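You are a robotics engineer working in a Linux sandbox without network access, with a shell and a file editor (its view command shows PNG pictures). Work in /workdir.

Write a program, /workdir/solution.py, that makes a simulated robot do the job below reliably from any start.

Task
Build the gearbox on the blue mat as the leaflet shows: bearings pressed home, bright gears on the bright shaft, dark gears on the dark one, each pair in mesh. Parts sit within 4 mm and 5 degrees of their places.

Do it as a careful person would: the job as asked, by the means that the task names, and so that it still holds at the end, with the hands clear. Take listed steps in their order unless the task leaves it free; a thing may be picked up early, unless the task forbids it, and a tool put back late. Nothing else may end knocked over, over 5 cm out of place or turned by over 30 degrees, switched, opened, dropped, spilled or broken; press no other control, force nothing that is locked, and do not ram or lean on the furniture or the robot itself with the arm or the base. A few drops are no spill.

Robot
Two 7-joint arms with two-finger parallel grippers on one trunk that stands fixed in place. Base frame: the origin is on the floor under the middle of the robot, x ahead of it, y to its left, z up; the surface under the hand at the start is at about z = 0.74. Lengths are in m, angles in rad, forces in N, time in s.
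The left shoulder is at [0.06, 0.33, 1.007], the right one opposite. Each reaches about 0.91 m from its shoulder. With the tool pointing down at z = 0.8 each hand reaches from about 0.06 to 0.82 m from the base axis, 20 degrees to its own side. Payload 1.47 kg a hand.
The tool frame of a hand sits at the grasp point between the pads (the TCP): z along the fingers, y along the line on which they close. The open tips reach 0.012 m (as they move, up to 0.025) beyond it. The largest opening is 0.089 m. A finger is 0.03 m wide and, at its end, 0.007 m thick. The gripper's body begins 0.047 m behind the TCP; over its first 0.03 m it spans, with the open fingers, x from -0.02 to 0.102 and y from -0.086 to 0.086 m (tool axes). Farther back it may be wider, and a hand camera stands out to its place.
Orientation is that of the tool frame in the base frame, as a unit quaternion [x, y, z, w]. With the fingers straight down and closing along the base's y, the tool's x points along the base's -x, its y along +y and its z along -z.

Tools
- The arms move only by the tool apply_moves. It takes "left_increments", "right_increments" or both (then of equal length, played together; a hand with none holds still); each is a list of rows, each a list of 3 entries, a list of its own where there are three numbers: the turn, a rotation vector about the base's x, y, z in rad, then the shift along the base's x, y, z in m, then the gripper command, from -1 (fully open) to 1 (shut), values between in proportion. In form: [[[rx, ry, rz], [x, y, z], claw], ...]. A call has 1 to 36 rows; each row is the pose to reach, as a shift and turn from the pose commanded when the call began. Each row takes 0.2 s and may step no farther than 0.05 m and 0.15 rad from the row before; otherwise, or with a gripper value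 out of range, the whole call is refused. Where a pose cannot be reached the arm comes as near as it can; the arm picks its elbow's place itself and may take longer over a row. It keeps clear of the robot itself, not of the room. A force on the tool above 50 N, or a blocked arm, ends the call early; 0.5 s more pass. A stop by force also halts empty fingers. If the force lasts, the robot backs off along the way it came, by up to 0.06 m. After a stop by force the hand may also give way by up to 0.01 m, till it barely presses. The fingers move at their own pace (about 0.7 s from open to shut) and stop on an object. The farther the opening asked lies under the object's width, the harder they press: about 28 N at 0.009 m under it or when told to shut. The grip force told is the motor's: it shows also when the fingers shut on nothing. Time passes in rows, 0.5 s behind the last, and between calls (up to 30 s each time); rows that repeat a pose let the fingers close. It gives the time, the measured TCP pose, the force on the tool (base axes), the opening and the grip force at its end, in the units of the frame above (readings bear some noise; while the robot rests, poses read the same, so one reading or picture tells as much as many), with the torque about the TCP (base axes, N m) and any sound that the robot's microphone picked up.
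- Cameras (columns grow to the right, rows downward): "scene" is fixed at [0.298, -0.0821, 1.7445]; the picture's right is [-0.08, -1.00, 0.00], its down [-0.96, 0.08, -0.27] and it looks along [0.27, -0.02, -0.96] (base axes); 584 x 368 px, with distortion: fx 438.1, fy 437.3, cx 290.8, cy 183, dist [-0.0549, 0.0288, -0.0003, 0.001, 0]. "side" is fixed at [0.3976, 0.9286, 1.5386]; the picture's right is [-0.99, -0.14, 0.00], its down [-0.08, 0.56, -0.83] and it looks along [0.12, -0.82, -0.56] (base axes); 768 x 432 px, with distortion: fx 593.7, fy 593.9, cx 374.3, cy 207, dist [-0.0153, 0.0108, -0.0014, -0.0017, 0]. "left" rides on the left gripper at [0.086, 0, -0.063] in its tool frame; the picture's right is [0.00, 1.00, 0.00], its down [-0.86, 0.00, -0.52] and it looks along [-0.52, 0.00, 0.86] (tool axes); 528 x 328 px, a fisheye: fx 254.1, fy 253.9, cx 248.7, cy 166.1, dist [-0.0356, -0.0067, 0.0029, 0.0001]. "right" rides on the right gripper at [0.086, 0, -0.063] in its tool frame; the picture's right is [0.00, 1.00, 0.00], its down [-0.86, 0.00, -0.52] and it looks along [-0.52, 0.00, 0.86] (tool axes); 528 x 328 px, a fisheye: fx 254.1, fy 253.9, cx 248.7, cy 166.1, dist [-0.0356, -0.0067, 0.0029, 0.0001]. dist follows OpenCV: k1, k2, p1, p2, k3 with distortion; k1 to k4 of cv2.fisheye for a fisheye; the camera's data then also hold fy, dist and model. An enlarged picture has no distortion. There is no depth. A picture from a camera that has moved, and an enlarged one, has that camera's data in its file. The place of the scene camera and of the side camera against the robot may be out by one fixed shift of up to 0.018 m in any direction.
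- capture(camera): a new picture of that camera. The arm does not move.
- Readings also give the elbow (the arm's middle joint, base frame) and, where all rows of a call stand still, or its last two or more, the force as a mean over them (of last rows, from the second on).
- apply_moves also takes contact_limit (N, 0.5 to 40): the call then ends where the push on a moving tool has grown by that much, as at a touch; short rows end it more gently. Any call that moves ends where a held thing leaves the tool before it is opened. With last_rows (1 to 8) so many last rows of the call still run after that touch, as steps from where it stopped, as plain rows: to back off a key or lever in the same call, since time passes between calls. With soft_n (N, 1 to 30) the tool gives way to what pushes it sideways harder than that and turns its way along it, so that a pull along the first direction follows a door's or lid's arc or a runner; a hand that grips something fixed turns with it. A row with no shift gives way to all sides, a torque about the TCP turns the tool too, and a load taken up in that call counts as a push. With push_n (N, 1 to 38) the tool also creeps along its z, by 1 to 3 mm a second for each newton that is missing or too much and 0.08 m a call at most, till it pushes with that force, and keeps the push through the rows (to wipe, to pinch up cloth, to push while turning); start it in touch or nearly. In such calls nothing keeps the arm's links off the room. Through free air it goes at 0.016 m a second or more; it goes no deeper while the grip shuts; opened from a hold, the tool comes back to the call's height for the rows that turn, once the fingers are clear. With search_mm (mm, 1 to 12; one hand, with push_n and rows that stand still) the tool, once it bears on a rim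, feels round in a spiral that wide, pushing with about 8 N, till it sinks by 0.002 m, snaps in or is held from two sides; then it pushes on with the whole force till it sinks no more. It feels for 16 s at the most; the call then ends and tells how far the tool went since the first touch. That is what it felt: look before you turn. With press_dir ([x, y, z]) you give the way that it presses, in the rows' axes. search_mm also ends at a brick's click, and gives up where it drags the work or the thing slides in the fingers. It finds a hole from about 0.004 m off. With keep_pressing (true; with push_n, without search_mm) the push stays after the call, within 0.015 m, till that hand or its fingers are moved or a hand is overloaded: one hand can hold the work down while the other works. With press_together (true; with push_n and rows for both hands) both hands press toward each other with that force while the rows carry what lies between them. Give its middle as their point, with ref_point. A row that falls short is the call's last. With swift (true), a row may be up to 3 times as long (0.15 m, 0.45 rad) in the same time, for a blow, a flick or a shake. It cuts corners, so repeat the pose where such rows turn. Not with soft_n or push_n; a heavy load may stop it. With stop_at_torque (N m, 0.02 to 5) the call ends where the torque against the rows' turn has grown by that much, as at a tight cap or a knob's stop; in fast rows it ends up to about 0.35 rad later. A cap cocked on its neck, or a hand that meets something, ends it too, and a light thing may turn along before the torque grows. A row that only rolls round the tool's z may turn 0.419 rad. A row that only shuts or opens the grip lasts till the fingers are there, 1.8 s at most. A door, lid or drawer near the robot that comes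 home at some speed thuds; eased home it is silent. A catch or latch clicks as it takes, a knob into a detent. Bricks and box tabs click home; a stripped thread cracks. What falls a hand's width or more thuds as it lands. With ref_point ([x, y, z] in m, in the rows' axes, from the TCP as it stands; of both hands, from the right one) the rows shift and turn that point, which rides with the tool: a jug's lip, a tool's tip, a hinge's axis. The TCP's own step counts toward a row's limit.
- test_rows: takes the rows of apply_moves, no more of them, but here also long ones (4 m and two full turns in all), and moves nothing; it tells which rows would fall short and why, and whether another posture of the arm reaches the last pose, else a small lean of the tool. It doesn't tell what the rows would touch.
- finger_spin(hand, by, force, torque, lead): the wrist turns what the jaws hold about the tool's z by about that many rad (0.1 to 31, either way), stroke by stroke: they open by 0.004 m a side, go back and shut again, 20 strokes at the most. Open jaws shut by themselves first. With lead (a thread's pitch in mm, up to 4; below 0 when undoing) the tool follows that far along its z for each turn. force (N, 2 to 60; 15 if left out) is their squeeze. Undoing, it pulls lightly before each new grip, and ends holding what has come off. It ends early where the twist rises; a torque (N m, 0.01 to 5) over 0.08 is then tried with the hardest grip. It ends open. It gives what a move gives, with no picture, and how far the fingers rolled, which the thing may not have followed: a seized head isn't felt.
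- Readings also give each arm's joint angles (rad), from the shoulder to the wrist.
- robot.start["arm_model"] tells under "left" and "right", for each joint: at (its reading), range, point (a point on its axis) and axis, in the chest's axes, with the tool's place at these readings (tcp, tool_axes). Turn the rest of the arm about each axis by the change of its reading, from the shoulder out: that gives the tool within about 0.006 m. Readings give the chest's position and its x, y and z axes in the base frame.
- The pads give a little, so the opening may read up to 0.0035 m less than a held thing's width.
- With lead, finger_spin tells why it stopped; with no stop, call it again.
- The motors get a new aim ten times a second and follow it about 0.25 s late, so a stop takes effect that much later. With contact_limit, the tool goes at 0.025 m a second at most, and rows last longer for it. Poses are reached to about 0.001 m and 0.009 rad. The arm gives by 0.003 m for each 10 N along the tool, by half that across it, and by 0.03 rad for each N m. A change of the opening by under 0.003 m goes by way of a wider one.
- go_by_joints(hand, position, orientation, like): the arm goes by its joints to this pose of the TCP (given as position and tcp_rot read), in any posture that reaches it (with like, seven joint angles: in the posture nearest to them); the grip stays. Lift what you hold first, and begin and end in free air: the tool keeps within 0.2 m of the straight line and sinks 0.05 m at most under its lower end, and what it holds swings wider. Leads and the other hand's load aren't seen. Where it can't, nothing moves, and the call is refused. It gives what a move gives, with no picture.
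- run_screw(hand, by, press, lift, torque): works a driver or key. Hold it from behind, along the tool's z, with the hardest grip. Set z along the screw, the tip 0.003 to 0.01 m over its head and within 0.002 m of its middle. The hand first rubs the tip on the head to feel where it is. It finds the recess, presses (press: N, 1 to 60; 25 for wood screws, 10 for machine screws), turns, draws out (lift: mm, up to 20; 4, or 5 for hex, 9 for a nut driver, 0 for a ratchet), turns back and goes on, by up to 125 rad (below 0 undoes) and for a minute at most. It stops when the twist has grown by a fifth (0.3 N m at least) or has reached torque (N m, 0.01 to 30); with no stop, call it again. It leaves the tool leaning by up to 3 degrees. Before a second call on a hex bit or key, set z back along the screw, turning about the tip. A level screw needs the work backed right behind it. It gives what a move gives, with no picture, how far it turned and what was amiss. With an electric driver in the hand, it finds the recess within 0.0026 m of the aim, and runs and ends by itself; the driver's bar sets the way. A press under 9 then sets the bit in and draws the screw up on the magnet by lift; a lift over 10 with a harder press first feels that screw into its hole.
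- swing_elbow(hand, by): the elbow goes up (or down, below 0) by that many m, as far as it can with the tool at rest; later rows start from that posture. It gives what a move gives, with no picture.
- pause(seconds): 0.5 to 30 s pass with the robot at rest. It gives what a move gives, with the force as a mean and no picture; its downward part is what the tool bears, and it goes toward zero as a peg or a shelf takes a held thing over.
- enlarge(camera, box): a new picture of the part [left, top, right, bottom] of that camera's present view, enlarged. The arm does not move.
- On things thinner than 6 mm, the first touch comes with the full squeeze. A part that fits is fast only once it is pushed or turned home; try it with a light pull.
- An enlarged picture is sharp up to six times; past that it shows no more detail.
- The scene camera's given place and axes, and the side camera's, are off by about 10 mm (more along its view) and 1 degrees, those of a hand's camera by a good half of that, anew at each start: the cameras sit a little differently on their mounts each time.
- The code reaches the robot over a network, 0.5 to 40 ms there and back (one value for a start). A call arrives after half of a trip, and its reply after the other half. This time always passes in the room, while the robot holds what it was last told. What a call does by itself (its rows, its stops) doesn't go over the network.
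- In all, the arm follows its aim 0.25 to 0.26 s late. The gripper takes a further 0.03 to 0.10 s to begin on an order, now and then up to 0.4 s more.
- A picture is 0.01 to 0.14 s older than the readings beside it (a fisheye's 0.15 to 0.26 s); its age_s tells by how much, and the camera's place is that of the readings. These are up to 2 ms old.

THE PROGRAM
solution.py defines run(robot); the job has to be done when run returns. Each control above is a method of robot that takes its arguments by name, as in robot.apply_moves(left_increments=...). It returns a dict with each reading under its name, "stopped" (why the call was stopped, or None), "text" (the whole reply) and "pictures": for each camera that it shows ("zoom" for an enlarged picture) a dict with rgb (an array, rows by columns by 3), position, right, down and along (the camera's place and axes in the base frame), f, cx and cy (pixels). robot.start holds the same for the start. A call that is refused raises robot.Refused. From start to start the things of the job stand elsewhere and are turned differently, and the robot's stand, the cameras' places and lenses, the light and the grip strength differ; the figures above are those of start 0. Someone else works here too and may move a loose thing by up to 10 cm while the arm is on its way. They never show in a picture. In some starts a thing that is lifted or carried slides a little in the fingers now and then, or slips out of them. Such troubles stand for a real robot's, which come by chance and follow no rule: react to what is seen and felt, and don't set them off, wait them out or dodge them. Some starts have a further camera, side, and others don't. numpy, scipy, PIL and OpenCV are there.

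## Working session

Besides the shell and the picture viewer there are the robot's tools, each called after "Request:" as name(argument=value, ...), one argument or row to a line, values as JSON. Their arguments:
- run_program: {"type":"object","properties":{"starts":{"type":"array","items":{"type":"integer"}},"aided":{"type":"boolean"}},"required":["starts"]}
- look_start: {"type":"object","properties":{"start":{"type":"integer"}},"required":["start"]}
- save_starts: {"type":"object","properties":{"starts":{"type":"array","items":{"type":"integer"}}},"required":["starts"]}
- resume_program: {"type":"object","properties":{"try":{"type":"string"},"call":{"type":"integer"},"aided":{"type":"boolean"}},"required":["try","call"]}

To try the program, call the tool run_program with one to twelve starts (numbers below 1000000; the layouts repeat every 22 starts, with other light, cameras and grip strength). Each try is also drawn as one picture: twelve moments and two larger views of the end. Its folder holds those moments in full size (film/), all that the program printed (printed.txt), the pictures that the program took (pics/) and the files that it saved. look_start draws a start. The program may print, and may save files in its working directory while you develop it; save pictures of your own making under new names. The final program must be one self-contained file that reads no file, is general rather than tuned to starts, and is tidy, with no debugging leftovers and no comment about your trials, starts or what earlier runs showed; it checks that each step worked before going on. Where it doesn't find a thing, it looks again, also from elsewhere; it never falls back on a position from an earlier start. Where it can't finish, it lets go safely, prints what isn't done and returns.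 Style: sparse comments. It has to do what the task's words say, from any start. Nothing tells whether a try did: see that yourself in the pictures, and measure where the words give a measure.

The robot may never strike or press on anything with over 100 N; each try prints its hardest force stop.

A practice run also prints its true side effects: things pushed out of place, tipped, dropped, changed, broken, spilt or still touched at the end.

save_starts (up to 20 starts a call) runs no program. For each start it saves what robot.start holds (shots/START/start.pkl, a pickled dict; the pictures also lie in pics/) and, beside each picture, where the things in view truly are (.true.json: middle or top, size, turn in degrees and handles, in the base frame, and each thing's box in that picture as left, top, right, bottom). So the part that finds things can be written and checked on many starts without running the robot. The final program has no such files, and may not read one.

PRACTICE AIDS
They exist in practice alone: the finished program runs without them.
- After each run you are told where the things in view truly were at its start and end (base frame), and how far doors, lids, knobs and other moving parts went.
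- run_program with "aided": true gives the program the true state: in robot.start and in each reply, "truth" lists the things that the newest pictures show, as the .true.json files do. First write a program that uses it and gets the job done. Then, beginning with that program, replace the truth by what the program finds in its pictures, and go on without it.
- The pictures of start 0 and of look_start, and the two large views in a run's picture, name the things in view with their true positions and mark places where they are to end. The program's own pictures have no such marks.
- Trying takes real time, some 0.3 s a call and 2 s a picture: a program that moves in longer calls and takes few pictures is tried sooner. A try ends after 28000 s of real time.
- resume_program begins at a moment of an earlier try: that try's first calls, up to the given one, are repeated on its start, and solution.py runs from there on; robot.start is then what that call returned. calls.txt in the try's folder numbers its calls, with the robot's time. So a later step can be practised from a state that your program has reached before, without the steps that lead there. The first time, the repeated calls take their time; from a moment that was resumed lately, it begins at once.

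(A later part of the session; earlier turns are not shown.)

```bash
cd /workdir && cat src/scout.py src/job.py
```

```text
PARKS = {"left": (np.array([0.3, 0.45, 1.05]), hand_rotation(1.0)), "right": (np.array([0.36, -0.27, 1.03]), hand_rotation(3.5))}
OVERVIEWS = ((0.5, -0.25, 6.0), (0.5, 0.05, 0.2), (0.4, -0.1, 0.3), (0.55, -0.1, 3.0), (0.5, -0.2, 1.6))


class Scout:
    """Finds the things on the bench with the hand cameras, and keeps track of them."""

    def __init__(self, robot):
        self.bench = Bench()
        self.right, self.left = Arm(robot, "right", self.bench), Arm(robot, "left", self.bench)
        self.right.other, self.left.other = self.left, self.right
        self.wanted = list(KIT)
        self.recent = []  # pictures that the next search can start from
        self.lost, self.last_seen = set(), {}
        self.failures = []  # the part and the hand's rotation of each grip that failed
        self.examined = None

    def park(self, arm):
        if not arm.parked:
            arm.travel(*PARKS[arm.side])
            arm.parked = True

    def use(self, arm):
        self.park(arm.other)
        if not arm.calibrated:
            self.calibrate(arm)
        return arm

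    def calibrate(self, arm):
        bench, pictures = self.bench, []
        arm.set_opening(0.0)
        for _ in range(8):
            picture = arm.view(bench.case.spot((15, -2), RIM + 3), 0.13, 0.28, [each.eye for each in pictures])
            pictures += [picture] if picture else []
            if len(pictures) >= (4 if arm is self.right else 3):
                case, fits = calibrate(pictures, bench.case)
                trace("calibrated", arm.side, case.pose * 1e3, fits, arm.camera.mount * 1e3)
                pictures = [each for each, count in zip(pictures, fits) if count >= 6]
                if len(pictures) == len(fits):
                    arm.calibrated = True
                    if arm is self.right:
                        bench.set_case(case)
                        self.recent = pictures
                    return
        raise Trouble(f"the {arm.side} camera could not be matched to the case")

    def survey(self):
        bench, arm, pictures, best = self.bench, self.right, [], (0, None)
        self.park(self.left)
        arm.set_opening(0.0)
        for x, y, yaw in OVERVIEWS:
            arm.travel(np.array([x, y, 1.12]), hand_rotation(yaw, 0.1))
            pictures.append(arm.picture())
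            if best[0] < 0.35:
                best = max(best, locate(pictures[-1:], rim_outline(), np.array([0.62, -0.1, TABLE]), 0.4, 0.002, around(90)), key=lambda fit: fit[0])
            if len(pictures) > 1 and best[0] > 0.35:
                break
        if best[0] < 0.25:
            raise Trouble("the case was not found")
        bench.set_case(best[1])
        self.calibrate(arm)
        bench.mat = settle(pictures, mat_outline(), bench.mat, (6, 4, 2))
        bench.leaflet = settle(pictures, leaflet_outline(), bench.leaflet, (8, 5, 3, 2))
        score, rack = locate(pictures, rack_outline(), bench.mat.pose, 0.4, 0.002, around(90))
        bench.rack = settle(pictures, rack_outline(), rack, (2, 1.5))
        picture = arm.view(bench.rack.spot((0, 0), 28), 0.14, 0.36)
        if picture:
            bench.rack = settle([picture], rack_outline(), bench.rack, (6, 3, 2))
            self.recent.append(picture)
        trace("bench", best[0], score, (bench.mat.pose - bench.case.pose) * 1e3, (bench.leaflet.pose - bench.case.pose) * 1e3, bench.rack.pose * 1e3)
        for picture in self.recent:
            self.observe(picture)
        self.search(self.wanted, most_views=30)
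        self.lost.clear()
        bench.surveyed = True

    def failed_at(self, part):
        return [rotation for other, rotation in self.failures if other.kind == part.kind and norm(other.centre - part.centre) < 0.008]

    def usable(self, kind):
        return [part for part in self.bench.loose if part.kind == kind and part.sure and len(self.failed_at(part)) < 4]

    def missing(self, kinds):
        return [kind for kind in dict.fromkeys(kinds) if len(self.usable(kind)) < kinds.count(kind)]

    def lose(self, part):
        self.bench.loose = [other for other in self.bench.loose if other is not part]
        self.lost.add(part.kind)
        self.last_seen[part.kind] = part.centre

    def observe(self, picture):
        before = [part for part in self.bench.loose if part.sure]
        recheck(self.bench, picture)
        discover(self.bench, picture, list(dict.fromkeys(self.wanted)))
        for part in before:
            if part not in self.bench.loose:
                self.lose(part)
        trace("loose", self.bench)

    def look(self, target, radius, distance, unlike=(), without=None):
        """A picture of target from whichever hand gets there, or None."""
        arms = (self.right, self.left) if self.right.kinematics.in_reach(target, hand_rotation(around(16), 0.6)).any() else (self.left, self.right)
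        for arm, farther in itertools.product(arms, (0, 0.07)):
            if arm.kinematics.in_reach(target + (distance - 0.1) * UP, hand_rotation(around(16), 0.5)).any():
                picture = self.use(arm).view(target, radius, distance + farther, unlike, without)
                if picture:
                    return picture
        return None

    def look_at(self, part):
        unlike = [] if part.sure else [eye for _, eye in part.sights]
        return self.look(part.at(part.kind.height * (0.6 if part.kind.long else 1) + 1), 0.095, 0.23 + 0.0004 * part.kind.height, unlike, part)

    def examine(self, part):
        """The part's pose in space by close pictures from several sides; None if they don't bear it out."""
        pictures = []
        for _ in range(3):
            picture = self.look(part.centre, 0.045 + 0.0004 * part.kind.height, 0.22, [each.eye for each in pictures], part)
            pictures += [picture] if picture else []
        fits = [sighted(self.bench, part, pictures, ways_on_table(part), part, 0.003), placed_in_space(self.bench, part, pictures, part)]
        self.examined = max(filter(None, fits), key=lambda fit: fit.score + 0.03 * (fit.axis[2] == 1), default=None)
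        trace("examined", part, "->", *fits)
        return self.examined

    def take_in(self, part):
        self.bench.loose = [other for other in self.bench.loose if not clashes(part, other)] + [part]

    def search(self, kinds, focus=None, most_views=20):
        """Looks over the table, first round focus, till all of these kinds are found, standing or fallen."""
        bench, coverage = self.bench, Coverage(self.bench, focus)
        doubted, combed, suspects, rejected = [], [], [], []
        for picture in self.recent:
            coverage.add(picture)
        self.recent = []
        for view in range(most_views):
            lacking = self.missing(kinds)
            if not lacking:
                return True
            wide = focus is None and coverage.open_share > 0.08
            doubts = [part for part in bench.loose if part.kind in lacking and not part.sure and doubted.count(part) < 2]
            trace("search", view, coverage.open_share, [kind.name for kind in lacking], len(doubts))
            if focus is not None and view < 2:
                picture = self.look(at_height(focus, TABLE + 0.02), 0.16, 0.31, [each.eye for each in coverage.pictures[-1:]])
            elif doubts and (focus is not None or coverage.open_share < 0.2 or len(doubts) >= len(lacking)):
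                doubted.append(max(doubts, key=lambda part: part.score))
                picture = self.look_at(doubted[-1])
            elif not wide and (suspect := self.next_suspect(lacking, coverage, combed, suspects)):
                found = self.examine(suspect)
                if found and found.score > 0.33:
                    self.take_in(found)
                elif found:
                    rejected.append(found)
                continue
            else:
                target = coverage.next_target(self.right.position, 3.5 if wide else 2)
                unlike = [each.eye for each in coverage.pictures if norm(each.middle() - target) < 0.1]
                picture = self.look(target, 0.2 if wide else 0.14, 0.37 if wide else 0.3, unlike)
            if picture:
                self.observe(picture)
                coverage.add(picture)
        for part in sorted(rejected, key=lambda each: -each.score):
            if part.kind in self.missing(kinds) and part.score > 0.2 and not self.failed_at(part):
                self.take_in(part)
        return not self.missing(kinds)

    def next_suspect(self, kinds, coverage, combed, suspects):
        """The likeliest fallen part in the pictures that has not been examined; suspects holds [part, examined]."""
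        bench = self.bench
        bench.loose = [part for part in bench.loose if part.sure]

        def best():
            fresh = [entry for entry in suspects if entry[0].kind in kinds and not any(done and clashes(entry[0], other) for other, done in suspects)]
            return max(fresh, key=lambda entry: entry[0].score, default=None)

        for picture in reversed(coverage.pictures):
            if picture not in combed and (best() is None or best()[0].score < 0.35):
                combed.append(picture)
                pictures = [picture] + [each for each in reversed(coverage.pictures) if each is not picture]
                fits = [placed_in_space(bench, guess, pictures) for kind in kinds for guess in fallen_guesses(bench, picture, kind)]
                suspects += [[fit, False] for fit in fits if fit]
                trace("combed", *sorted(filter(None, fits), key=lambda fit: -fit.score)[:3])
        entry = best()
        if entry is None or entry[0].score < (0.26 if coverage.open_share > 0.1 else 0.17):
            return None
        entry[1] = True
        return entry[0]

    def find_lost(self):
        """Finds again what has gone from its spot, so that the hands keep clear of it."""
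        for kind in [kind for kind in dict.fromkeys(self.wanted) if kind in self.lost]:
            self.search([kind] * self.wanted.count(kind), self.last_seen[kind], 12)
        self.lost.clear()

    def fresh_part(self, kind, near):
        """A part of that kind, just looked at."""
        for _ in range(6):
            if not self.usable(kind) and not self.search([kind], self.last_seen.get(kind)):
                raise Trouble("it was not found")
            part = min(self.usable(kind), key=lambda each: norm(each.foot - near) - each.score / 2 + len(self.failed_at(each)) - each.upright)
            if part is self.examined:
                return part
            if part.axis[2] == 1 and (picture := self.look_at(part)):
                self.observe(picture)
                self.recent = [picture]
            if part not in self.bench.loose:
                continue
            if part.axis[2] == 1 and not self.failed_at(part) and (kind.slender or part.sights[-1][0] > 0.5):
                return part
            found = self.examine(part)
            if found and found.score > 0.2:
                self.bench.loose[self.bench.loose.index(part)] = found
                return found
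            self.lose(part)
        raise Trouble("it did not stay where it was seen")
@dataclass(frozen=True)
class Step:
    """One part's place in mm: its foot when home, where it enters, and how far it may sink by itself."""
    kind: Kind
    place: tuple
    foot: float
    mouth: float
    drop: float


def gear_pair(level):
    return [Step(BRIGHT_GEARS[level], BRIGHT_SEAT, 45 + 12 * level, 124, 9), Step(DARK_GEARS[level], DARK_SEAT, 45 + 12 * level, 114, 9)]


STEPS = [Step(BEARING, BRIGHT_SEAT, 32, 38, 7.5), Step(BEARING, DARK_SEAT, 32, 38, 7.5),
         Step(BRIGHT_SHAFT, BRIGHT_SEAT, 22, 42, 3), Step(DARK_SHAFT, DARK_SEAT, 22, 42, 3), Step(SPINDLE, SPINDLE_HOLE, 22, 38, 6),
         *gear_pair(0), Step(PINION, SPINDLE_HOLE, 45, 84, 9), *gear_pair(1), *gear_pair(2), *gear_pair(3),
         Step(COLLAR, BRIGHT_SEAT, 93, 124, 6), Step(COLLAR, DARK_SEAT, 93, 114, 6), Step(DRUM, DRUM_HOLE, 22, 38, 6),
         *(Step(DOWEL, hole, 45, RIM, 4.5) for hole in DOWEL_HOLES)]
PECKS = ((0, 0), (0, 0), (1, 0), (-1, 0), (0, 0.5), (0, -0.5), (1, 0.5), (-1, -0.5), (2, 0), (-2, 0), (0, 0), (1, -0.5), (-1, 0.5), (0, 1), (0, -1), (3, 0), (-3, 0))


def between_pads(part):
    """A part in the tool frame, centred and squared as the fingers hold it."""
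    part = replace(part, foot=part.foot * [1, 0, 1], axis=unit(part.axis * [1, 0, 1]))
    return part.flipped() if part.axis[2] > 0 and not part.kind.long else part


class Job(Scout):
    def __init__(self, robot):
        super().__init__(robot)
        self.todo = list(STEPS)
        self.let_go = None  # where the last part left the fingers

    def home(self, step):
        return Part(step.kind, self.bench.case.spot(step.place, step.foot), UP)

    # ---- choosing how to move a part

    def relay(self, part, best=None):
        """The better of best and the plans that put the part down where it can be taken well."""
        rests = [(cost, rest) for cost, rest in self.bench.rests(part.kind)
                 if norm(rest.centre - part.centre) > 0.02 or norm(rest.axis - part.axis) > 0.5]
        for arm, penalty in ((self.right, 2.0), (self.left, 3.0)):
            plan = plan_move(arm, part, rests, 0.003, (best.cost if best else 14.0) - penalty, self.failed_at(part))
            best = replace(plan, cost=plan.cost + penalty) if plan else best
        return best

    def plan(self, part, step):
        """Straight to its place if that can be done well, else by way of a rest; else a neighbour out of the way."""
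        best = self.relay(part, plan_move(self.right, part, [(0, self.home(step))], step.drop * MM, 8.0, self.failed_at(part)))
        for other in sorted(self.bench.loose, key=lambda each: each.gap(part.skin()).min()):
            if best is None and other is not part and other.sure and other.gap(part.skin()).min() < 0.04:
                best = self.relay(other)
        return best

    # ---- taking and carrying

    def load_look(self, arm, guess, picture=None, freedom=1.0):
        """The held part as the hand's camera shows it, in the tool frame."""
        kind = guess.kind
        picture = picture or arm.picture(guess.carried(*arm.pose()).centre, 0.01 + max(0.0005 * kind.height, 0.001 * kind.radius))
        position, rotation = picture.tool()
        fit = fit_shape(self.bench, guess.carried(position, rotation), [picture], freedom * ways_in_fingers(rotation), span=0.003 * freedom, close=True)
        return (replace(fit.relative(position, rotation), sights=fit.sights) if fit else replace(guess, sights=((0, picture.eye),))), picture

    def pick(self, plan):
        arm, stroke, part = self.use(plan.arm), plan.pick, plan.part
        self.examined, self.recent = None, []
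        arm.set_opening(stroke.opening)
        arm.hover(stroke)
        picture = arm.picture(part.centre, 0.03 + 0.0005 * part.kind.height)
        found = fit_shape(self.bench, part.moved(np.median(self.bench.lifts) * UP), [picture], ways_on_table(part), part, 0.004 * part.upright)
        trace("hover", found, found and (found.centre - part.centre) * 1e3)
        if found and found.score < (0.25 if part.upright else 0.1):
            self.failures.append((part, stroke.rotation))
            self.lose(part)
            raise Trouble("it is not where it was seen")
        moved = found.centre - part.centre if found and found.score > 0.25 else np.zeros(3)
        shift = stroke.position + moved - arm.pose()[0]
        trace("joints", arm.read("joint angles") - stroke.joints, arm.kinematics.slid(arm.read("joint angles")[None], shift)[0])
        if arm.slide(at_height(shift, 0), shift[2] * UP, contact_limit=6) and arm.pose()[0][2] > stroke.position[2] + 0.0025:
            self.failures.append((part, stroke.rotation))
            raise Trouble("the fingers met something on the way down")
        arm.make_good()
        arm.set_opening(max(plan.width - 0.01, 0))
        width = float(arm.read("grip_width"))
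        trace("gripped", width * 1e3, plan.width * 1e3, arm.read("ft_force"), arm.read("joint angles"))
        if not -0.0035 < width - plan.width < 0.002:
            arm.set_opening(stroke.opening)
            self.failures.append((part, stroke.rotation))
            raise Trouble("the fingers did not close on it")
        self.bench.loose.remove(part)
        arm.held, arm.width = stroke.held, plan.width
        arm.held_look, picture = self.load_look(arm, stroke.held)
        arm.held = between_pads(stroke.target.moved(moved).relative(*picture.tool()))
        trace("held", (arm.held.centre - stroke.held.centre) * 1e3, "look", arm.held_look.score, (arm.held_look.centre - arm.held.centre) * 1e3, math.degrees(pitch_of(arm.held_look) - pitch_of(arm.held)))
        if arm.back_to_hover((0.002 * UP, 0.002), (plan.way_out, 0.004), (0.004 * UP, 0.002)):
            raise Trouble("it slipped in the fingers")

    def check_load(self, arm):
        """Corrects how the part sits in the fingers, by what has changed since it was gripped."""
        if not arm.pinches():
            raise Trouble("it slipped out of the fingers")
        before = arm.held_look
        now, picture = self.load_look(arm, before)
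        same = self.load_look(arm, before, picture, 0)[0]
        trace("load", before.score, same.score, now.score, (now.centre - before.centre) * 1e3, math.degrees(pitch_of(now) - pitch_of(before)))
        if same.score > max(0.7 * before.score, now.score - 0.08, 0.3):
            return
        if now.score < max(0.9 * before.score, 0.4):
            rough = slipped_pose(self.bench, before.carried(*arm.pose()), arm.picture())
            other = rough and self.load_look(arm, rough.relative(*arm.pose()))[0]
            trace("slipped", rough, other and other.score, other and (other.centre - before.centre) * 1e3, other and math.degrees(pitch_of(other) - pitch_of(before)))
            now = other if other and other.score > now.score + 0.05 else now
        if now.score > max(same.score + 0.08, 0.25):
            slight = norm(now.axis - before.axis) < 0.15
            arm.held = between_pads(arm.held.moved(now.centre - before.centre, np.cross(before.axis, now.axis)) if slight else now)
            arm.held_look = now

    def bring(self, arm, stroke, targets, most_drop):
        """Carries the part to above one of the targets, anew whenever it has shifted in the fingers."""
        for _ in range(4):
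            if stroke is None or arm.held.differs(stroke.held):
                stroke = plan_place(arm, arm.held, arm.width, targets, most_drop, near=arm.rotation)
                trace("replanned", stroke, stroke and stroke.target)
                if stroke is None:
                    raise Trouble("it sits badly in the fingers")
            arm.hover(stroke)
            self.check_load(arm)
            if not arm.held.differs(stroke.held):
                return stroke
        raise Trouble("it does not stay put in the fingers")

    def lower(self, arm, goal, mouth, force):
        """Lowers the held part's foot to goal, slowly where it enters; gives how far it stopped short."""
        shift = goal - arm.load().foot
        free = float(np.clip(arm.load().foot[2] - mouth - 0.002, 0, max(-shift[2], 0)))
        slow = min(0.005, -shift[2] - free)
        arm.slide(at_height(shift, 0), -free * UP, (-slow * UP, 0.001), (shift[2] + free + slow) * UP, contact_limit=force)
        trace("lowered", bool(arm.reply["stopped"]), (arm.load().foot[2] - goal[2]) * 1e3, arm.read("ft_force") @ arm.rotation, (arm.read("position") - arm.pose()[0]) * 1e3)
        if not arm.pinches():
            raise Trouble("it slipped out of the fingers")
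        return arm.load().foot[2] - goal[2]

    def release(self, arm):
        self.let_go = arm.load()
        arm.set_opening(arm.width + RELEASE)
        arm.held = None
        arm.back_to_hover((0.004 * UP, 0.002))

    def put_down(self, arm, stroke=None):
        rests = self.bench.rests(arm.held.kind)
        rest = self.bring(arm, stroke, rests, 0.003 if stroke else 0.009).target
        self.lower(arm, rest.foot - 0.002 * UP, rest.foot[2] + 0.002, 3)
        self.release(arm)
        if rest.upright or not rest.kind.slender:
            rest = Part(rest.kind, at_height(rest.centre, self.bench.case.pose[2]), UP)
        self.bench.loose.append(replace(rest, sights=((0.5, rest.foot + UP),) * 2))

    # ---- fitting

    def insert(self, arm, stroke, step):
        """Lowers the held part into its place; where it lands on the edge, looks again and tries a little to the side."""
        home, mouth = self.home(step), self.bench.case.spot(step.place, step.mouth)[2]
        stride = 0.0007 if step.kind is DOWEL else 0.0013 if step.kind.slender else 0.002
        arm.slide(min(mouth + 0.01 - arm.load().foot[2], 0) * UP, contact_limit=5)
        for ahead, aside in PECKS:
            picture = arm.picture(at_height(home.foot, max(mouth, home.foot[2] + 0.02)), 0.085)
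            offset, closing = case_offset(self.bench, picture, arm.load()), arm.rotation[:, 1]
            goal = home.foot + offset + (stroke.drop or -0.0007) * UP + stride * (ahead * np.cross(closing, UP) + aside * closing)
            edge = mouth + offset[2]
            short = self.lower(arm, goal, edge, 3 if step.kind is DOWEL else 5)
            if short > 0.0025 and arm.load().foot[2] < edge - 0.002:
                if step.kind.teeth and short < 0.011:
                    self.twist(arm)
                short = self.lower(arm, at_height(arm.load().foot, goal[2]), math.inf, 8)
            if short < 0.0025 or arm.load().foot[2] < edge - 0.007:
                return True
            arm.slide(max(edge + 0.002 - arm.load().foot[2], 0.002) * UP)
            self.check_load(arm)
            if norm(arm.held.axis - stroke.held.axis) > 0.04:
                break
        arm.back_to_hover()
        return False

    def twist(self, arm):
        """Turns a gear to and fro on its shaft, so that its teeth find their way between those of its mate."""
        swing = 0.5 * math.pi / arm.held.kind.teeth
        turns = [angle * swing * UP for angle in (0.5, 1, 0.5, 0, -0.5, -1, -0.5, 0)]
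        arm.send([(turn, -0.0003 * row * UP) for row, turn in enumerate(turns, 1)], ref_point=(arm.load().foot - arm.pose()[0]).tolist())
        trace("twisted", arm.read("ft_force"))

    def press(self, part):
        """Presses a part down with the finger tips, astride the shaft if it is on one."""
        arm, top = self.use(self.right), part.at(part.kind.height)
        opening = 0.017 if part.kind.teeth or part.kind is COLLAR else 0.0
        tips = Part(DOWEL, np.array([0, 0, tip_length(opening) + 0.002]), -UP)
        stroke = plan_place(arm, tips, opening, [(0, Part(DOWEL, top, UP))], 0, near=arm.rotation)
        if stroke is None:
            raise Trouble("there is no room to press")
        arm.set_opening(opening)
        arm.hover(stroke)
        shift = stroke.position + case_offset(self.bench, arm.picture(top, 0.085)) - arm.pose()[0]
        if not arm.slide(at_height(shift, 0), (shift[2] + 0.004) * UP, contact_limit=8):
            arm.slide((-(0.014 if opening == 0 else 0.02) * UP, 0.002), contact_limit=14)
        trace("pressed", (arm.read("position")[2] - stroke.position[2]) * 1e3, arm.read("ft_force"), arm.heard)
        arm.back_to_hover()

    def seated_part(self, step):
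        """The step's part as seen at or over its place, from where the hand is or else from other sides; or None."""
        home, eyes, most = self.home(step), [], (step.mouth - step.foot + 1) * MM
        top = home.at(step.kind.height)
        for view in range(not self.right.hover_height, 4):
            picture = self.look(top, 0.09, 0.2, eyes) if view else self.right.picture(top, 0.085)
            if picture:
                eyes.append(picture.eye)
                if part := seen_above(self.bench, home, picture, most):
                    return part
        return None

    def seat(self, step):
        """Makes sure that a part which has been let go sits at its place, pressing it where needed."""
        home, snaps = self.home(step), self.right.heard.count("snap")
        for presses in range(4):
            part = self.seated_part(step)
            if part is None:
                self.lose(home)
                raise Trouble("it is not at its place")
            high = part.foot[2] - home.foot[2]
            if high < 0.0025 and (step.kind is not BEARING or self.right.heard.count("snap") > snaps or (presses > 1 and high < 0.001)):
                return
            if presses < 3:
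                self.press(part)
        self.bench.loose.append(replace(part, sights=((0.6, part.foot + UP),) * 2))
        raise Trouble("it does not sit down")

    def secure_bearings(self):
        """Presses the bearings home again, through their shafts, if one has been heard to come loose."""
        for _ in range(2):
            heard = self.right.heard + self.left.heard
            bearings = [part for part in self.bench.fitted if part.kind is BEARING]
            if "pop" in heard and heard.count("snap") - heard.count("pop") < len(bearings):
                for bearing in bearings:
                    stack = [part for part in self.bench.fitted if norm((part.foot - bearing.foot)[:2]) < 0.001]
                    self.press(max(stack, key=lambda part: part.kind.height))

    def attempt(self, step):
        """Moves the step's part once: to its place (True), or to where it can be taken better."""
        home, let_go, self.let_go = self.home(step), self.let_go, None
        if let_go is None or let_go.kind != step.kind or norm((let_go.centre - home.centre)[:2]) > 0.015:
            self.find_lost()
            part = self.fresh_part(step.kind, home.foot)
            plan = self.plan(part, step)
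            trace("plan", part, plan)
            if plan is None:
                self.failures.append((part, np.zeros((3, 3))))
                raise Trouble("there is no room to take hold of it")
            self.pick(plan)
            arm, stroke = plan.arm, plan.place
            if stroke.target.differs(home):
                self.put_down(arm, stroke)
                return False
            for retry in (True, False):
                stroke = self.bring(arm, stroke, [(0, home)], step.drop * MM)
                if self.insert(arm, stroke, step):
                    break
                if not retry:
                    raise Trouble("it would not go in")
            self.release(arm)
        self.let_go = None
        self.seat(step)
        return True

    def free_hands(self):
        """Brings the hands clear and empty after a trouble."""
        for arm in (self.right, self.left):
            for _ in range(4):
                try:
                    if arm.held is not None:
                        arm.slide(np.zeros(3))
                    if arm.held is not None and not arm.pinches():
                        self.let_go, arm.held = arm.load(), None
                        self.lose(self.let_go)
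                    if arm.back_to_hover():
                        continue
                    if arm.held is not None:
                        self.check_load(arm)
                        self.put_down(arm)
                    break
                except Trouble as trouble:
                    print(f"While putting a part down: {trouble}.")
            if arm.held is not None:
                raise Trouble("a part could not be put down")

    def fit(self, step):
        self.wanted = [each.kind for each in self.todo]
        for attempt in range(10):
            trace("STEP", step.kind.name, attempt)
            try:
                if self.attempt(step):
                    self.bench.fitted.append(self.home(step))
                    return
            except Trouble as trouble:
                print(f"The {step.kind.name}: {trouble}.")
                self.free_hands()
        raise Trouble(f"the {step.kind.name} could not be fitted")

    def build(self):
        self.survey()
        while self.todo:
            self.fit(self.todo[0])
            self.todo.pop(0)
            self.secure_bearings()


def run(robot):
    job = Job(robot)
    try:
        job.build()
        print("The gearbox is built.")
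    except (Trouble, robot.Refused) as trouble:
        print(f"Stopped: {trouble}. Not fitted: {', '.join(step.kind.name for step in job.todo) or 'nothing'}.")
    try:
        job.free_hands()
        job.park(job.right)
        job.park(job.left)
    except (Trouble, robot.Refused) as trouble:
        print(f"The hands could not be withdrawn: {trouble}.")
```

```bash
cd /workdir && cat src/head.py src/util.py src/bench.py src/parts.py src/case.py
```

```text
"""Builds the gearbox on the blue mat. Lengths are in m and angles in rad unless marked mm."""
import functools
import itertools
import math
import time
from dataclasses import dataclass, replace

import cv2
import numpy as np
from scipy import ndimage
from scipy.optimize import least_squares
from scipy.spatial.transform import Rotation

MM = 0.001
TABLE = 0.74
UP = np.array([0.0, 0.0, 1.0])
DOWN = np.diag([-1.0, 1.0, -1.0])


class Trouble(Exception):
    pass


def norm(v):
    return np.linalg.norm(v, axis=-1)


def unit(v):
    return v / (norm(v)[..., None] + 1e-12)


def wrap(angle, period=2 * math.pi):
    return (angle + period / 2) % period - period / 2


def turn_of(rotvec):
    return Rotation.from_rotvec(rotvec).as_matrix()


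def heading(angle):
    return np.stack([np.cos(angle), np.sin(angle), 0 * np.asarray(angle)], -1)


def around(count):
    return np.arange(count) * (2 * math.pi / count)


def at_height(point, z):
    return np.array([point[0], point[1], z])


def hand_rotation(yaw, pitch=0.0):
    """Fingers down, the hand camera looking along yaw; pitch leans the fingers that way."""
    return turn_of(np.multiply.outer(yaw, UP)) @ turn_of([0, -pitch, 0]) @ DOWN


def frame_of(axis):
    """A rotation that takes the vertical to axis."""
    return turn_of(unit(np.cross(UP, axis + [1e-9, 0, 0])) * math.acos(np.clip(axis[2], -1, 1)))
MAT_HALF, MAT_FROM_CASE = (260, 375), (106, -5.5)
LEAFLET_HALF, LEAFLET_TOP, LEAFLET_FROM_CASE = 210, (148, 257), (173, 1.5)
RACK_HALF, RACK_STEPS = 95, ((-40, 0, 10), (0, 43, 25))
RACK_HOLES = [(21.5, y, 25, 6.5) for y in (-70.5, -20.5, 24.5, 70)] + [(-22.5, y, 10, 5.7) for y in (-0.5, 48.5)]
RAY_STOPS = np.concatenate([np.arange(2, 130, 4), np.arange(130, 260, 15)]) * MM


def sight_lines(points, eye):
    way = (eye - points)[..., None, :]
    return points[..., None, :] + way * np.minimum(RAY_STOPS / norm(way), 1)[..., None]


def mat_outline():
    return polygon([(a * MAT_HALF[0], b * MAT_HALF[1], 0) for a, b in ((-1, -1), (-1, 1), (1, 1), (1, -1))], 10)


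def leaflet_outline():
    back, top = LEAFLET_TOP
    return polygon([(0, -LEAFLET_HALF, 3), (0, LEAFLET_HALF, 3), (back, LEAFLET_HALF, top), (back, -LEAFLET_HALF, top)], 6)


def rack_outline():
    steps = [polygon([(near, -RACK_HALF, top), (near, RACK_HALF, top), (far, RACK_HALF, top), (far, -RACK_HALF, top)], 4)
             for near, far, top in RACK_STEPS]
    return joined(steps + [circle(np.array(hole[:3]), hole[3], 16) for hole in RACK_HOLES])


class Bench:
    """What stands on the table, as far as it is known."""

    def __init__(self):
        self.shape = CaseShape()
        self.case = self.mat = self.leaflet = self.rack = None
        self.loose, self.fitted = [], []
        self.surveyed = False
        self.lifts = [0.0]  # how much higher the case has looked from close by

    def set_case(self, case):
        self.case = case
        self.mat, self.leaflet = (Frame([*case.spot(place), case.pose[3]]) for place in (MAT_FROM_CASE, LEAFLET_FROM_CASE))

    def room_gap(self, points, board=500):
        x, y, z = self.mat.local(points)
        left = MAT_HALF[1] + 15 - y
        gaps = [z, MAT_HALF[0] + 13 - x, y + MAT_HALF[1] + 13, slab_gap(left, -MAT_HALF[0] - x, z - 110), slab_gap(left + 15, 40 - x, z - 280)]
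        x, y, z = self.leaflet.local(points)
        back, top = LEAFLET_TOP
        face = (z * back - (x + 3) * top) / math.hypot(back, top)
        return np.min([*gaps, slab_gap(np.max([face, -face - board, z - top - 5], 0), abs(y) - LEAFLET_HALF - 2)], 0) * MM

    def fixture_gap(self, points):
        x, y, z = self.case.local(points)
        gaps = slab_gap(self.shape.at(x, y), np.maximum(z[..., None] - self.shape.tops, self.shape.bottoms - z[..., None])).min(-1)
        if self.rack:
            x, y, z = self.rack.local(points)
            for near, far, top in RACK_STEPS:
                gaps = np.minimum(gaps, slab_gap(np.maximum(near - x, x - far), abs(y) - RACK_HALF, z - top))
        return gaps * MM

    def solid_gap(self, points, without=None, board=10):
        """Distance from each point to the nearest known thing, exact up to 0.06; board is the leaflet's thickness."""
        gaps = np.minimum(self.room_gap(points, board), 0.12)
        low = points[..., 2] < TABLE + 0.2
        near = points[low]
        if len(near):
            least, (first, last) = self.fixture_gap(near), (near.min(0), near.max(0))
            for part in self.loose + self.fitted:
                if part is not without and norm(part.centre - np.clip(part.centre, first, last)) < 0.12:
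                    close = abs(near - part.centre).max(1) < 0.12
                    least[close] = np.minimum(least[close], part.gap(near[close]))
            gaps[low] = np.minimum(gaps[low], least)
        return gaps

    def gap(self, points, without=None):
        """As solid_gap, but keeping out from behind the leaflet, and high over what has not been looked at."""
        x, y, z = np.moveaxis(points, -1, 0)
        if self.case is None:
            return np.min([z - TABLE - 0.12, y + 0.47, np.maximum(0.73 - x, z - TABLE - 0.28)], 0)
        return np.minimum(self.solid_gap(points, without, 500), 0.12 if self.surveyed else z - TABLE - 0.11)

    def hidden(self, points, eye, without=None):
        return (self.solid_gap(sight_lines(points, eye), without) < -0.0004).any(-1)

    def support(self, points):
        """Height (mm) of the level that a loose part would stand on at each place; nan where none could."""
        x, y, _ = self.case.local(points)
        inside = self.shape.at(x, y) < -2
        height = np.where(inside[..., :3].any(-1), np.nan, inside[..., 3] * UNDERSIDE)
        if self.rack:
            x, y, _ = self.rack.local(points)
            for near, _, top in RACK_STEPS:
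                height[(near + 3 < x) & (x < RACK_STEPS[1][1] - 3) & (abs(y) < RACK_HALF - 3)] = top
        height[self.room_gap(points * [1, 1, 0] + (TABLE + 0.008) * UP) < 0] = np.nan
        return height

    def rack_places(self, kind):
        return [Part(kind, self.rack.spot((x, y), top - 20), UP) for x, y, top, _ in RACK_HOLES if top > 20 and self.rack]

    def in_case(self, points):
        return self.shape.at(*self.case.local(points)[:2])[..., 1] <= 0

    def skyline(self, point):
        """The top of what stands in the case, for a point in it; else of the table."""
        if not self.in_case(point):
            return self.case.pose[2]
        return max([self.case.spot((0, 0), RIM)[2]] + [part.at(part.kind.height)[2] for part in self.fitted])

    def free_spot(self, radius):
        """Where there is room on the table, in easy reach of both arms."""
        middle = self.case.spot((-115, 60))
        cells = square_grid(middle, 0.16, 0.01).reshape(-1, 3)
        cells = cells[(self.mat.local(cells)[0] > -MAT_HALF[0] - 50) & (self.support(cells) == 0)]
        room = np.min([self.fixture_gap(cells + 0.008 * UP)] + [part.gap(cells + 0.008 * UP) for part in self.loose], 0)
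        return cells[(np.minimum(room - radius, 0.04) - 0.08 * norm(cells - middle)).argmax()]

    def rests(self, kind):
        """Ways to put a part down for a better hold, each with its cost. Let go at a tilt, it settles by itself."""
        rests = [(1.5 * kind.long, Part(kind, self.free_spot(kind.radius * MM), UP))]
        spot = self.free_spot(max(kind.radius, kind.height / 2) * MM)
        tilts = [(0.15, 3 if kind.long else 0.6), (0.6, 7), (1.1, 6), (kind.lying_tilt, 2)] if kind.slender else [(0.35, 1), (0.7, 1.5), (1.0, 2)]
        for (tilt, cost), way in itertools.product(tilts, heading(around(12))):
            axis = math.sin(tilt) * way + math.cos(tilt) * UP
            part = Part(kind, spot + kind.ride(tilt) * UP - axis * kind.height / 2 * MM, axis)
            rests.append((cost + (tilt > 1.5) * norm(way - heading(-2.6)), part))
        return rests
@dataclass(frozen=True)
class Kind:
    """A turned part, in mm."""
    name: str
    stack: tuple  # (radius, top) of its cylinders from the foot up
    marks: tuple  # (radius, height) of its round edges, the one to look for first
    colour: str
    paint: tuple  # (radius, height) of circles of that colour; a third one lies just outside it
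    holds: tuple  # (radius, height of the finger tips) of the ways to hold it, the best first
    teeth: int = 0
    details: tuple = ()  # more edges, seen only from close by

    @property
    def height(self):
        return self.stack[-1][1]

    @property
    def radius(self):
        return max(self.stack)[0]

    @property
    def slender(self):
        return self.height > 1.9 * self.radius

    @property
    def long(self):
        """The others are alike at both ends."""
        return self.height > 40

    @property
    def lying_tilt(self):
        return math.pi / 2 + (2.5 / (self.height - 23) if (9, 23) in self.stack else 0)

    def cylinders(self):
        return [(radius, low, top) for (radius, top), low in zip(self.stack, [0] + [top for _, top in self.stack])]

    def ride(self, tilt):
        """The height of its centre when it touches a table at that tilt."""
        return max(radius * math.sin(tilt) + (self.height / 2 - end) * math.cos(tilt) for radius, *ends in self.cylinders() for end in ends) * MM


def band(inner, outer, level):
    return (0.7 * inner + 0.3 * outer, level), (0.3 * inner + 0.7 * outer, level), (outer + 1.4, level)


def gear(name, teeth, colour, hub, ring):
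    tip = 0.9 * teeth + 1.8
    return Kind(name, ((hub, 2), (tip, 10), (hub, 12)), ((ring, 10.1), (hub, 10.1), (6.8, 11.5)), colour,
                band(hub, ring, 10.1), ((tip - 0.2, 2.5), (tip - 0.2, 4), (tip - 0.2, 5.5)), teeth)


def shaft(name, stub, length, colour):
    return Kind(name, ((6, stub), (9, 23), (6.5, length)), ((4.6, length), (6.5, length - 2.3), (9, 23), (9, stub), (5.2, 0.5)), colour,
                ((2.5, length),), ((6.5, length - 24), (6.5, length - 14)))


BEARING = Kind("bearing", ((14, 10),), ((11.75, 9.3), (8.1, 9.6), (13.8, 9.7), (6.1, 9.4)), "seal", band(8.2, 11.75, 9.3), ((14, 4.5), (14, 5.5)))
COLLAR = Kind("collar", ((11, 9),), ((11, 8.3), (6.6, 8.3)), "gold", band(6.6, 11, 9), ((11, 2.5), (11, 4.5)), details=((10.35, 9), (7.3, 9)))
DOWEL = Kind("dowel", ((5, 20),), ((5, 19.15), (3.15, 19.15), (5, 0.6)), "steel", ((4.1, 19.7),), ((5, 11), (5, 14)),
             details=((4.3, 20), (3.85, 20)))
DRUM = Kind("shift drum", ((6, 16), (16, 70), (7, 84)), ((16, 69.3), (6.2, 84), (16, 16.7), (5.6, 0.3)), "steel", ((3, 84), (13.5, 70)),
            ((16, 51), (16, 60), (7, 73)), details=((15.3, 70), (7, 83.2)))
BRIGHT_SHAFT, DARK_SHAFT = shaft("bright shaft", 20, 102, "steel"), shaft("dark shaft", 20, 92, "dark")
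SPINDLE = shaft("spindle", 16, 62, "gold")
PINION = replace(gear("kick pinion", 22, "gold", 9.9, 15.4), paint=band(6.6, 9.4, 12))
BRIGHT_GEARS = (replace(gear("bright red gear", 13, "seal", 9, 9), marks=((8.85, 12), (7.35, 12), (6.6, 11.3)), paint=band(7.35, 8.85, 12)),
                gear("bright yellow gear", 17, "gold", 9.3, 12.8), gear("bright green gear", 20, "green", 9.3, 14.75),
                gear("bright blue gear", 23, "blue", 10.4, 15.8))
DARK_GEARS = (gear("dark red gear", 31, "red", 14.4, 20), gear("dark yellow gear", 27, "gold", 12.4, 18),
              gear("dark green gear", 24, "green", 10.9, 16.45), gear("dark blue gear", 21, "blue", 9.3, 14.9))
SIGHT_STEP = math.radians(5)
KIT = [BEARING, COLLAR, DOWEL] * 2 + [DRUM, BRIGHT_SHAFT, DARK_SHAFT, SPINDLE, PINION, *BRIGHT_GEARS, *DARK_GEARS]


def slab_gap(*beyond):
    """Distance to a solid, from how far a point lies beyond each of its square-set faces."""
    return np.sqrt(sum(np.maximum(v, 0) ** 2 for v in beyond)) + np.minimum(functools.reduce(np.maximum, beyond), 0)


@dataclass(eq=False)
class Part:
    kind: Kind
    foot: np.ndarray
    axis: np.ndarray
    sights: tuple = ()

    @property
    def score(self):
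        return np.mean([score for score, _ in self.sights])

    @property
    def sure(self):
        enough = 1 if not self.kind.slender and self.score > 0.45 else 2
        return not self.upright or (len(self.sights) >= enough and self.score > 0.33)

    @property
    def upright(self):
        return self.axis[2] > 0.8

    @property
    def centre(self):
        return self.at(self.kind.height / 2)

    def at(self, height):
        return self.foot + height * MM * self.axis

    def moved(self, shift, turn=(0, 0, 0)):
        axis = turn_of(turn) @ self.axis
        return replace(self, foot=self.centre + shift - axis * self.kind.height / 2 * MM, axis=axis)

    def carried(self, position, rotation):
        return Part(self.kind, position + rotation @ self.foot, rotation @ self.axis)

    def relative(self, position, rotation):
        return Part(self.kind, (self.foot - position) @ rotation, self.axis @ rotation)

    def differs(self, other):
        return norm(self.centre - other.centre) > 0.0015 or norm(self.axis - other.axis) > (0.02 if self.kind.long else 0.04)

    def gap(self, points):
        offset = (points - self.foot) / MM
        along = offset @ self.axis
        out = np.sqrt(np.maximum((offset ** 2).sum(-1) - along ** 2, 0))
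        gaps = [slab_gap(out - radius, abs(along - (low + top) / 2) - (top - low) / 2) for radius, low, top in self.kind.cylinders()]
        return np.min(gaps, 0) * MM

    def ring(self, radius, height, count=32):
        axes, (points, tangents) = frame_of(self.axis).T, circle(height * UP, radius, count)
        return self.foot + points @ axes * MM, tangents @ axes

    def balls(self):
        if not self.kind.slender:
            rim = self.ring(self.kind.radius - 5, self.kind.height / 2, 12)[0]
            return np.column_stack([rim, np.full(12, self.kind.height / 2 * MM)])
        return np.array([(*self.at(height), radius * MM) for radius, low, top in self.kind.cylinders()
                         for height in np.arange(low + min(radius, (top - low) / 2), top, radius)])

    def flipped(self):
        return replace(self, foot=self.at(self.kind.height), axis=-self.axis)

    def skin(self):
        return np.concatenate([self.ring(radius, height, 16)[0] for radius, low, top in self.kind.cylinders()
                               for height in np.linspace(low, top, 2 + int(top - low) // 8)])

    def outline(self, eye, close=False):
        """Its edges' points, tangents and sides as in edge_pattern; also for a batch of poses."""
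        points, tangents, sides = edge_pattern(self.kind, close)
        across = unit(np.cross(self.axis, eye - self.centre + 1e-6))
        axes = np.stack(np.broadcast_arrays(np.cross(across, self.axis), across, self.axis), -2)
        points = self.foot[..., None, :] + points @ axes * MM
        angles = np.arccos(np.clip((unit(eye - points) * self.axis[..., None, :]).sum(-1), -1, 1))
        return points, tangents @ axes, sides[np.round(angles / SIGHT_STEP).astype(int), np.arange(sides.shape[1])]


@functools.lru_cache(maxsize=None)
def edge_pattern(kind, close):
    """A kind's edges, x toward the eye; and at each angle of sight the side (0 to 3) of its image that each bounds, -1 if hidden."""
    marks = [(*mark, 0) for mark in kind.marks] + [(*mark, 0 if close else 0.77) for mark in kind.details]
    marks += [(radius, kind.height - height, 0.77) for radius, height, _ in marks if not kind.long]
    pieces = [(*circle(height * UP, radius), np.full(32, least)) for radius, height, least in marks]
    for (radius, low, top), side in itertools.product(kind.cylinders(), (-1, 1)):
        count = int(top - low) // (2 if kind.long else 1)
        least = np.resize([0.1, 0.6, 0.35, 0.85] if kind.slender else [0.77], count)
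        pieces.append((*segment([0, side * radius, low], [0, side * radius, top], count), least))
    points, tangents, least = joined(pieces)
    sides, solid, offsets = [], Part(kind, np.zeros(3), UP), points - kind.height / 2 * UP
    for angle in np.arange(0, math.pi + SIGHT_STEP / 2, SIGHT_STEP):
        sight, upward = np.array([math.sin(angle), 0, math.cos(angle)]), np.array([-math.cos(angle), 0, math.sin(angle)])
        shown = solid.gap((points[:, None] + np.arange(2, 90, 3)[:, None] * sight) * MM).min(1) > -0.0004
        shown &= (math.sin(min(angle, math.pi / 2)) >= least) & ((abs(tangents @ sight) < 0.78) | (tangents[:, 2] > 0.5))
        sides.append(np.where(shown, np.where(abs(tangents @ upward) > abs(tangents[:, 1]), offsets[:, 1] > 0, 2 + (offsets @ upward > 0)), -1))
    return points, tangents, np.array(sides)
# The case in mm: origin on the table under the bright shaft, the dark shaft toward -y.
RIM, FLOOR, UNDERSIDE = 54, 38, 17
BRIGHT_SEAT, DARK_SEAT, DRUM_HOLE, SPINDLE_HOLE = (0, 0), (0, -39.74), (50.1, -15.05), (27.4, -78.9)
DOWEL_HOLES = ((-41.08, 24.11), (55.2, -100.47))
BOLT_HOLES = ((33.03, 108.24), (-20.99, 108.22), (55.09, 66.21), (-43.06, 66.21), (66.15, 14.12), (78.22, -50.08),
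              (12.06, -112.47), (-32.1, -82.28), (-51.21, -28.07))
RIM_HOLES = [(*hole, 5.05) for hole in DOWEL_HOLES] + [(*hole, 2.84) for hole in BOLT_HOLES]
CRANK = (5.9, 68.3)
CHAMBER = np.array([(*BRIGHT_SEAT, 26.5), (*DARK_SEAT, 42), (*SPINDLE_HOLE, 28), (*DRUM_HOLE, 23)])
CLAMPS = (72.6, -62.4)


class Frame:
    """Something that stands on the table; pose is its x, y, z and yaw. Its own places are in mm."""

    def __init__(self, pose):
        self.pose = np.array(pose)
        self.turn = turn_of(self.pose[3] * UP)

    def spot(self, place, height=0):
        return self.pose[:3] + self.turn @ [*place, height] * MM

    def lay(self, points, tangents):
        return self.pose[:3] + points @ self.turn.T * MM, tangents @ self.turn.T

    def local(self, points):
        return np.moveaxis((points - self.pose[:3]) @ self.turn / MM, -1, 0)


def rim_holes():
    return [circle(np.array([x, y, RIM]), radius, 24) for x, y, radius in RIM_HOLES]


def chamber_corners(grown=0.0):
    outward = heading(around(360))
    widest = CHAMBER[(outward[:, :2] @ CHAMBER[:, :2].T + CHAMBER[:, 2]).argmax(1)]
    return widest[:, :2] + (widest[:, 2:] + grown) * outward[:, :2]


def rim_outline():
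    corners = np.concatenate([chamber_corners(), chamber_corners()[:1]])
    length = np.concatenate([[0], np.cumsum(norm(np.diff(corners, axis=0)))])
    stops = np.linspace(0, length[-1], 160, endpoint=False)
    wall = np.stack([*(np.interp(stops, length, column) for column in corners.T), np.full(160, RIM)], 1)
    crank = circle(np.array([*CRANK, RIM]), 38.7, 100)
    return joined([(wall, unit(np.roll(wall, -1, 0) - np.roll(wall, 1, 0))), crank, *rim_holes()])


class CaseShape:
    """Distances in plan (mm) to the case's walls, its body, the clamps' bolts and their bars."""
    HALF, STEP = 190, 0.5

    def __init__(self):
        x, y, _ = np.moveaxis(square_grid(0, self.HALF, self.STEP), -1, 0)

        def disc(place, radius):
            return np.hypot(x - place[0], y - place[1]) < radius

        def inside(corners):
            cells = np.round((corners[:, ::-1] + self.HALF) / self.STEP * 16).astype(np.int32)
            return cv2.fillPoly(np.zeros(x.shape, np.uint8), [cells], 1, shift=4) > 0

        body = inside(chamber_corners(6.5)) | disc(CRANK, 45.3) | ((abs(x - 5.7) < 30.5) & (abs(y - 100) < 18.5))
        body |= np.any([disc(hole, 7.3) for hole in BOLT_HOLES] + [disc(hole, 10.4) for hole in DOWEL_HOLES], 0)
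        body = self.signed(self.signed(body) < 10) < -10
        bars = np.any([(abs(x - 10) < 84) & (abs(y - at) < 17.5) for at in CLAMPS], 0)
        bolts = np.any([disc((end, at), 9.5) for at in CLAMPS for end in (-62, 85.5)], 0)
        layers = body & ~inside(chamber_corners()) & ~disc(CRANK, 38.7), body, bolts, bars
        self.distances = np.dstack([self.signed(layer) for layer in layers]).astype(np.float32)
        self.tops, self.bottoms = np.array([RIM, FLOOR, 27, UNDERSIDE]), np.array([UNDERSIDE, UNDERSIDE, 0, -9])

    def signed(self, mask):
        return (ndimage.distance_transform_edt(~mask) - ndimage.distance_transform_edt(mask) + mask - 0.5) * self.STEP

    def at(self, x, y):
        last = len(self.distances) - 1
        return self.distances[tuple(np.clip(np.round((v + self.HALF) / self.STEP), 0, last).astype(int) for v in (x, y))]


def locate(pictures, outline, middle, span, step, yaws):
    """The best fit of an outline (mm, on few levels) within span of middle: its score and frame."""
    points, tangents = outline
    cells, best = square_grid(middle[:3], span, step), (-1, None)
    fields = {level: cv2.GaussianBlur(sum(each.plan_edges(cells + level * MM * UP) for each in pictures), (0, 0), 1.0)
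              for level in set(points[:, 2])}
    for yaw in yaws:
        turn, score = turn_of(yaw * UP), 0
        for level, field in fields.items():
            on = points[:, 2] == level
            score = score + match(field, points[on] @ turn.T * MM, tangents[on] @ turn.T, step) * on.mean()
        cell = np.unravel_index(score.argmax(), score.shape)
        if score[cell] > best[0]:
            best = score[cell], Frame([*cells[cell], yaw])
    return best


def settle(pictures, outline, frame, reaches):
    """The frame moved and turned on the table till its outline lies on the pictures' edges."""
    def moved(change):
        return Frame(frame.pose + np.insert(change, 2, 0))

    return moved(fit_edges(pictures, lambda change, _: moved(change).lay(*outline), np.zeros(3), np.array([0.02, 0.02, 0.1]), reaches))


def hole_pixel(picture, points, tangents):
    shifts = square_grid(0, 0.004, 0.0004).reshape(-1, 1, 3)
    guess = shifts[picture.edge_support(points + shifts, tangents).mean(1).argmax(), 0]
    outward = unit(points - points.mean(0))
    x, y, _ = fit_edges([picture], lambda v, _: (points + v * [1, 1, 0] + v[2] * outward, tangents), guess, np.full(3, 0.003), (3, 2))
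    pixel = picture.project(points.mean(0) + [x, y, 0])
    return pixel if picture.shows(pixel, 16) else pixel * np.nan


def calibrate(pictures, case):
    """Fits a hand camera's mount to pictures of the rim's holes. Gives the case, and how many holes fit in each."""
    camera, poses = pictures[0].camera, [(picture.place, picture.axes) for picture in pictures]
    guess = np.concatenate([np.zeros(6), case.pose, np.zeros(6 * len(pictures))])
    spread = np.array([0.006] * 3 + [0.012] * 3 + [0.02, 0.02, 0.001, 0.1] + ([0.0003] * 3 + [0.001] * 3) * len(pictures))
    centres = np.array([(x, y, RIM) for x, y, _ in RIM_HOLES])
    sights = []
    for picture in pictures:
        seen = locate([picture], rim_outline(), case.pose, 0.16, 0.001, case.pose[3] + np.arange(-0.07, 0.08, 0.02))[1]
        sights.append([hole_pixel(picture, *seen.lay(*hole)) for hole in rim_holes()])

    def gaps(values):
        camera.mount = values[:6]
        for picture, (place, axes), error in zip(pictures, poses, values[10:].reshape(-1, 6)):
            picture.place, picture.axes = place + error[:3], axes @ turn_of(error[3:])
        points = Frame(values[6:10]).lay(centres, centres)[0]
        return np.array([picture.project(points) for picture in pictures]) - sights

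    def misfit(values, scale):
        return np.concatenate([softened(np.nan_to_num(gaps(values)).ravel() / scale), (values - guess) / spread])

    values = guess
    for scale in (20, 2, 0.25):
        values = least_squares(misfit, values, x_scale=spread, args=[scale]).x
    case = Frame(values[6:10])
    floor = case.lay(*circle(np.array([35, -48, FLOOR]), 12))[0]
    camera.grey = np.median(np.concatenate([each.sample(each.smooth, each.project(floor)) for each in pictures]), 0)
    return case, (norm(gaps(values)) < 0.7).sum(1)
```

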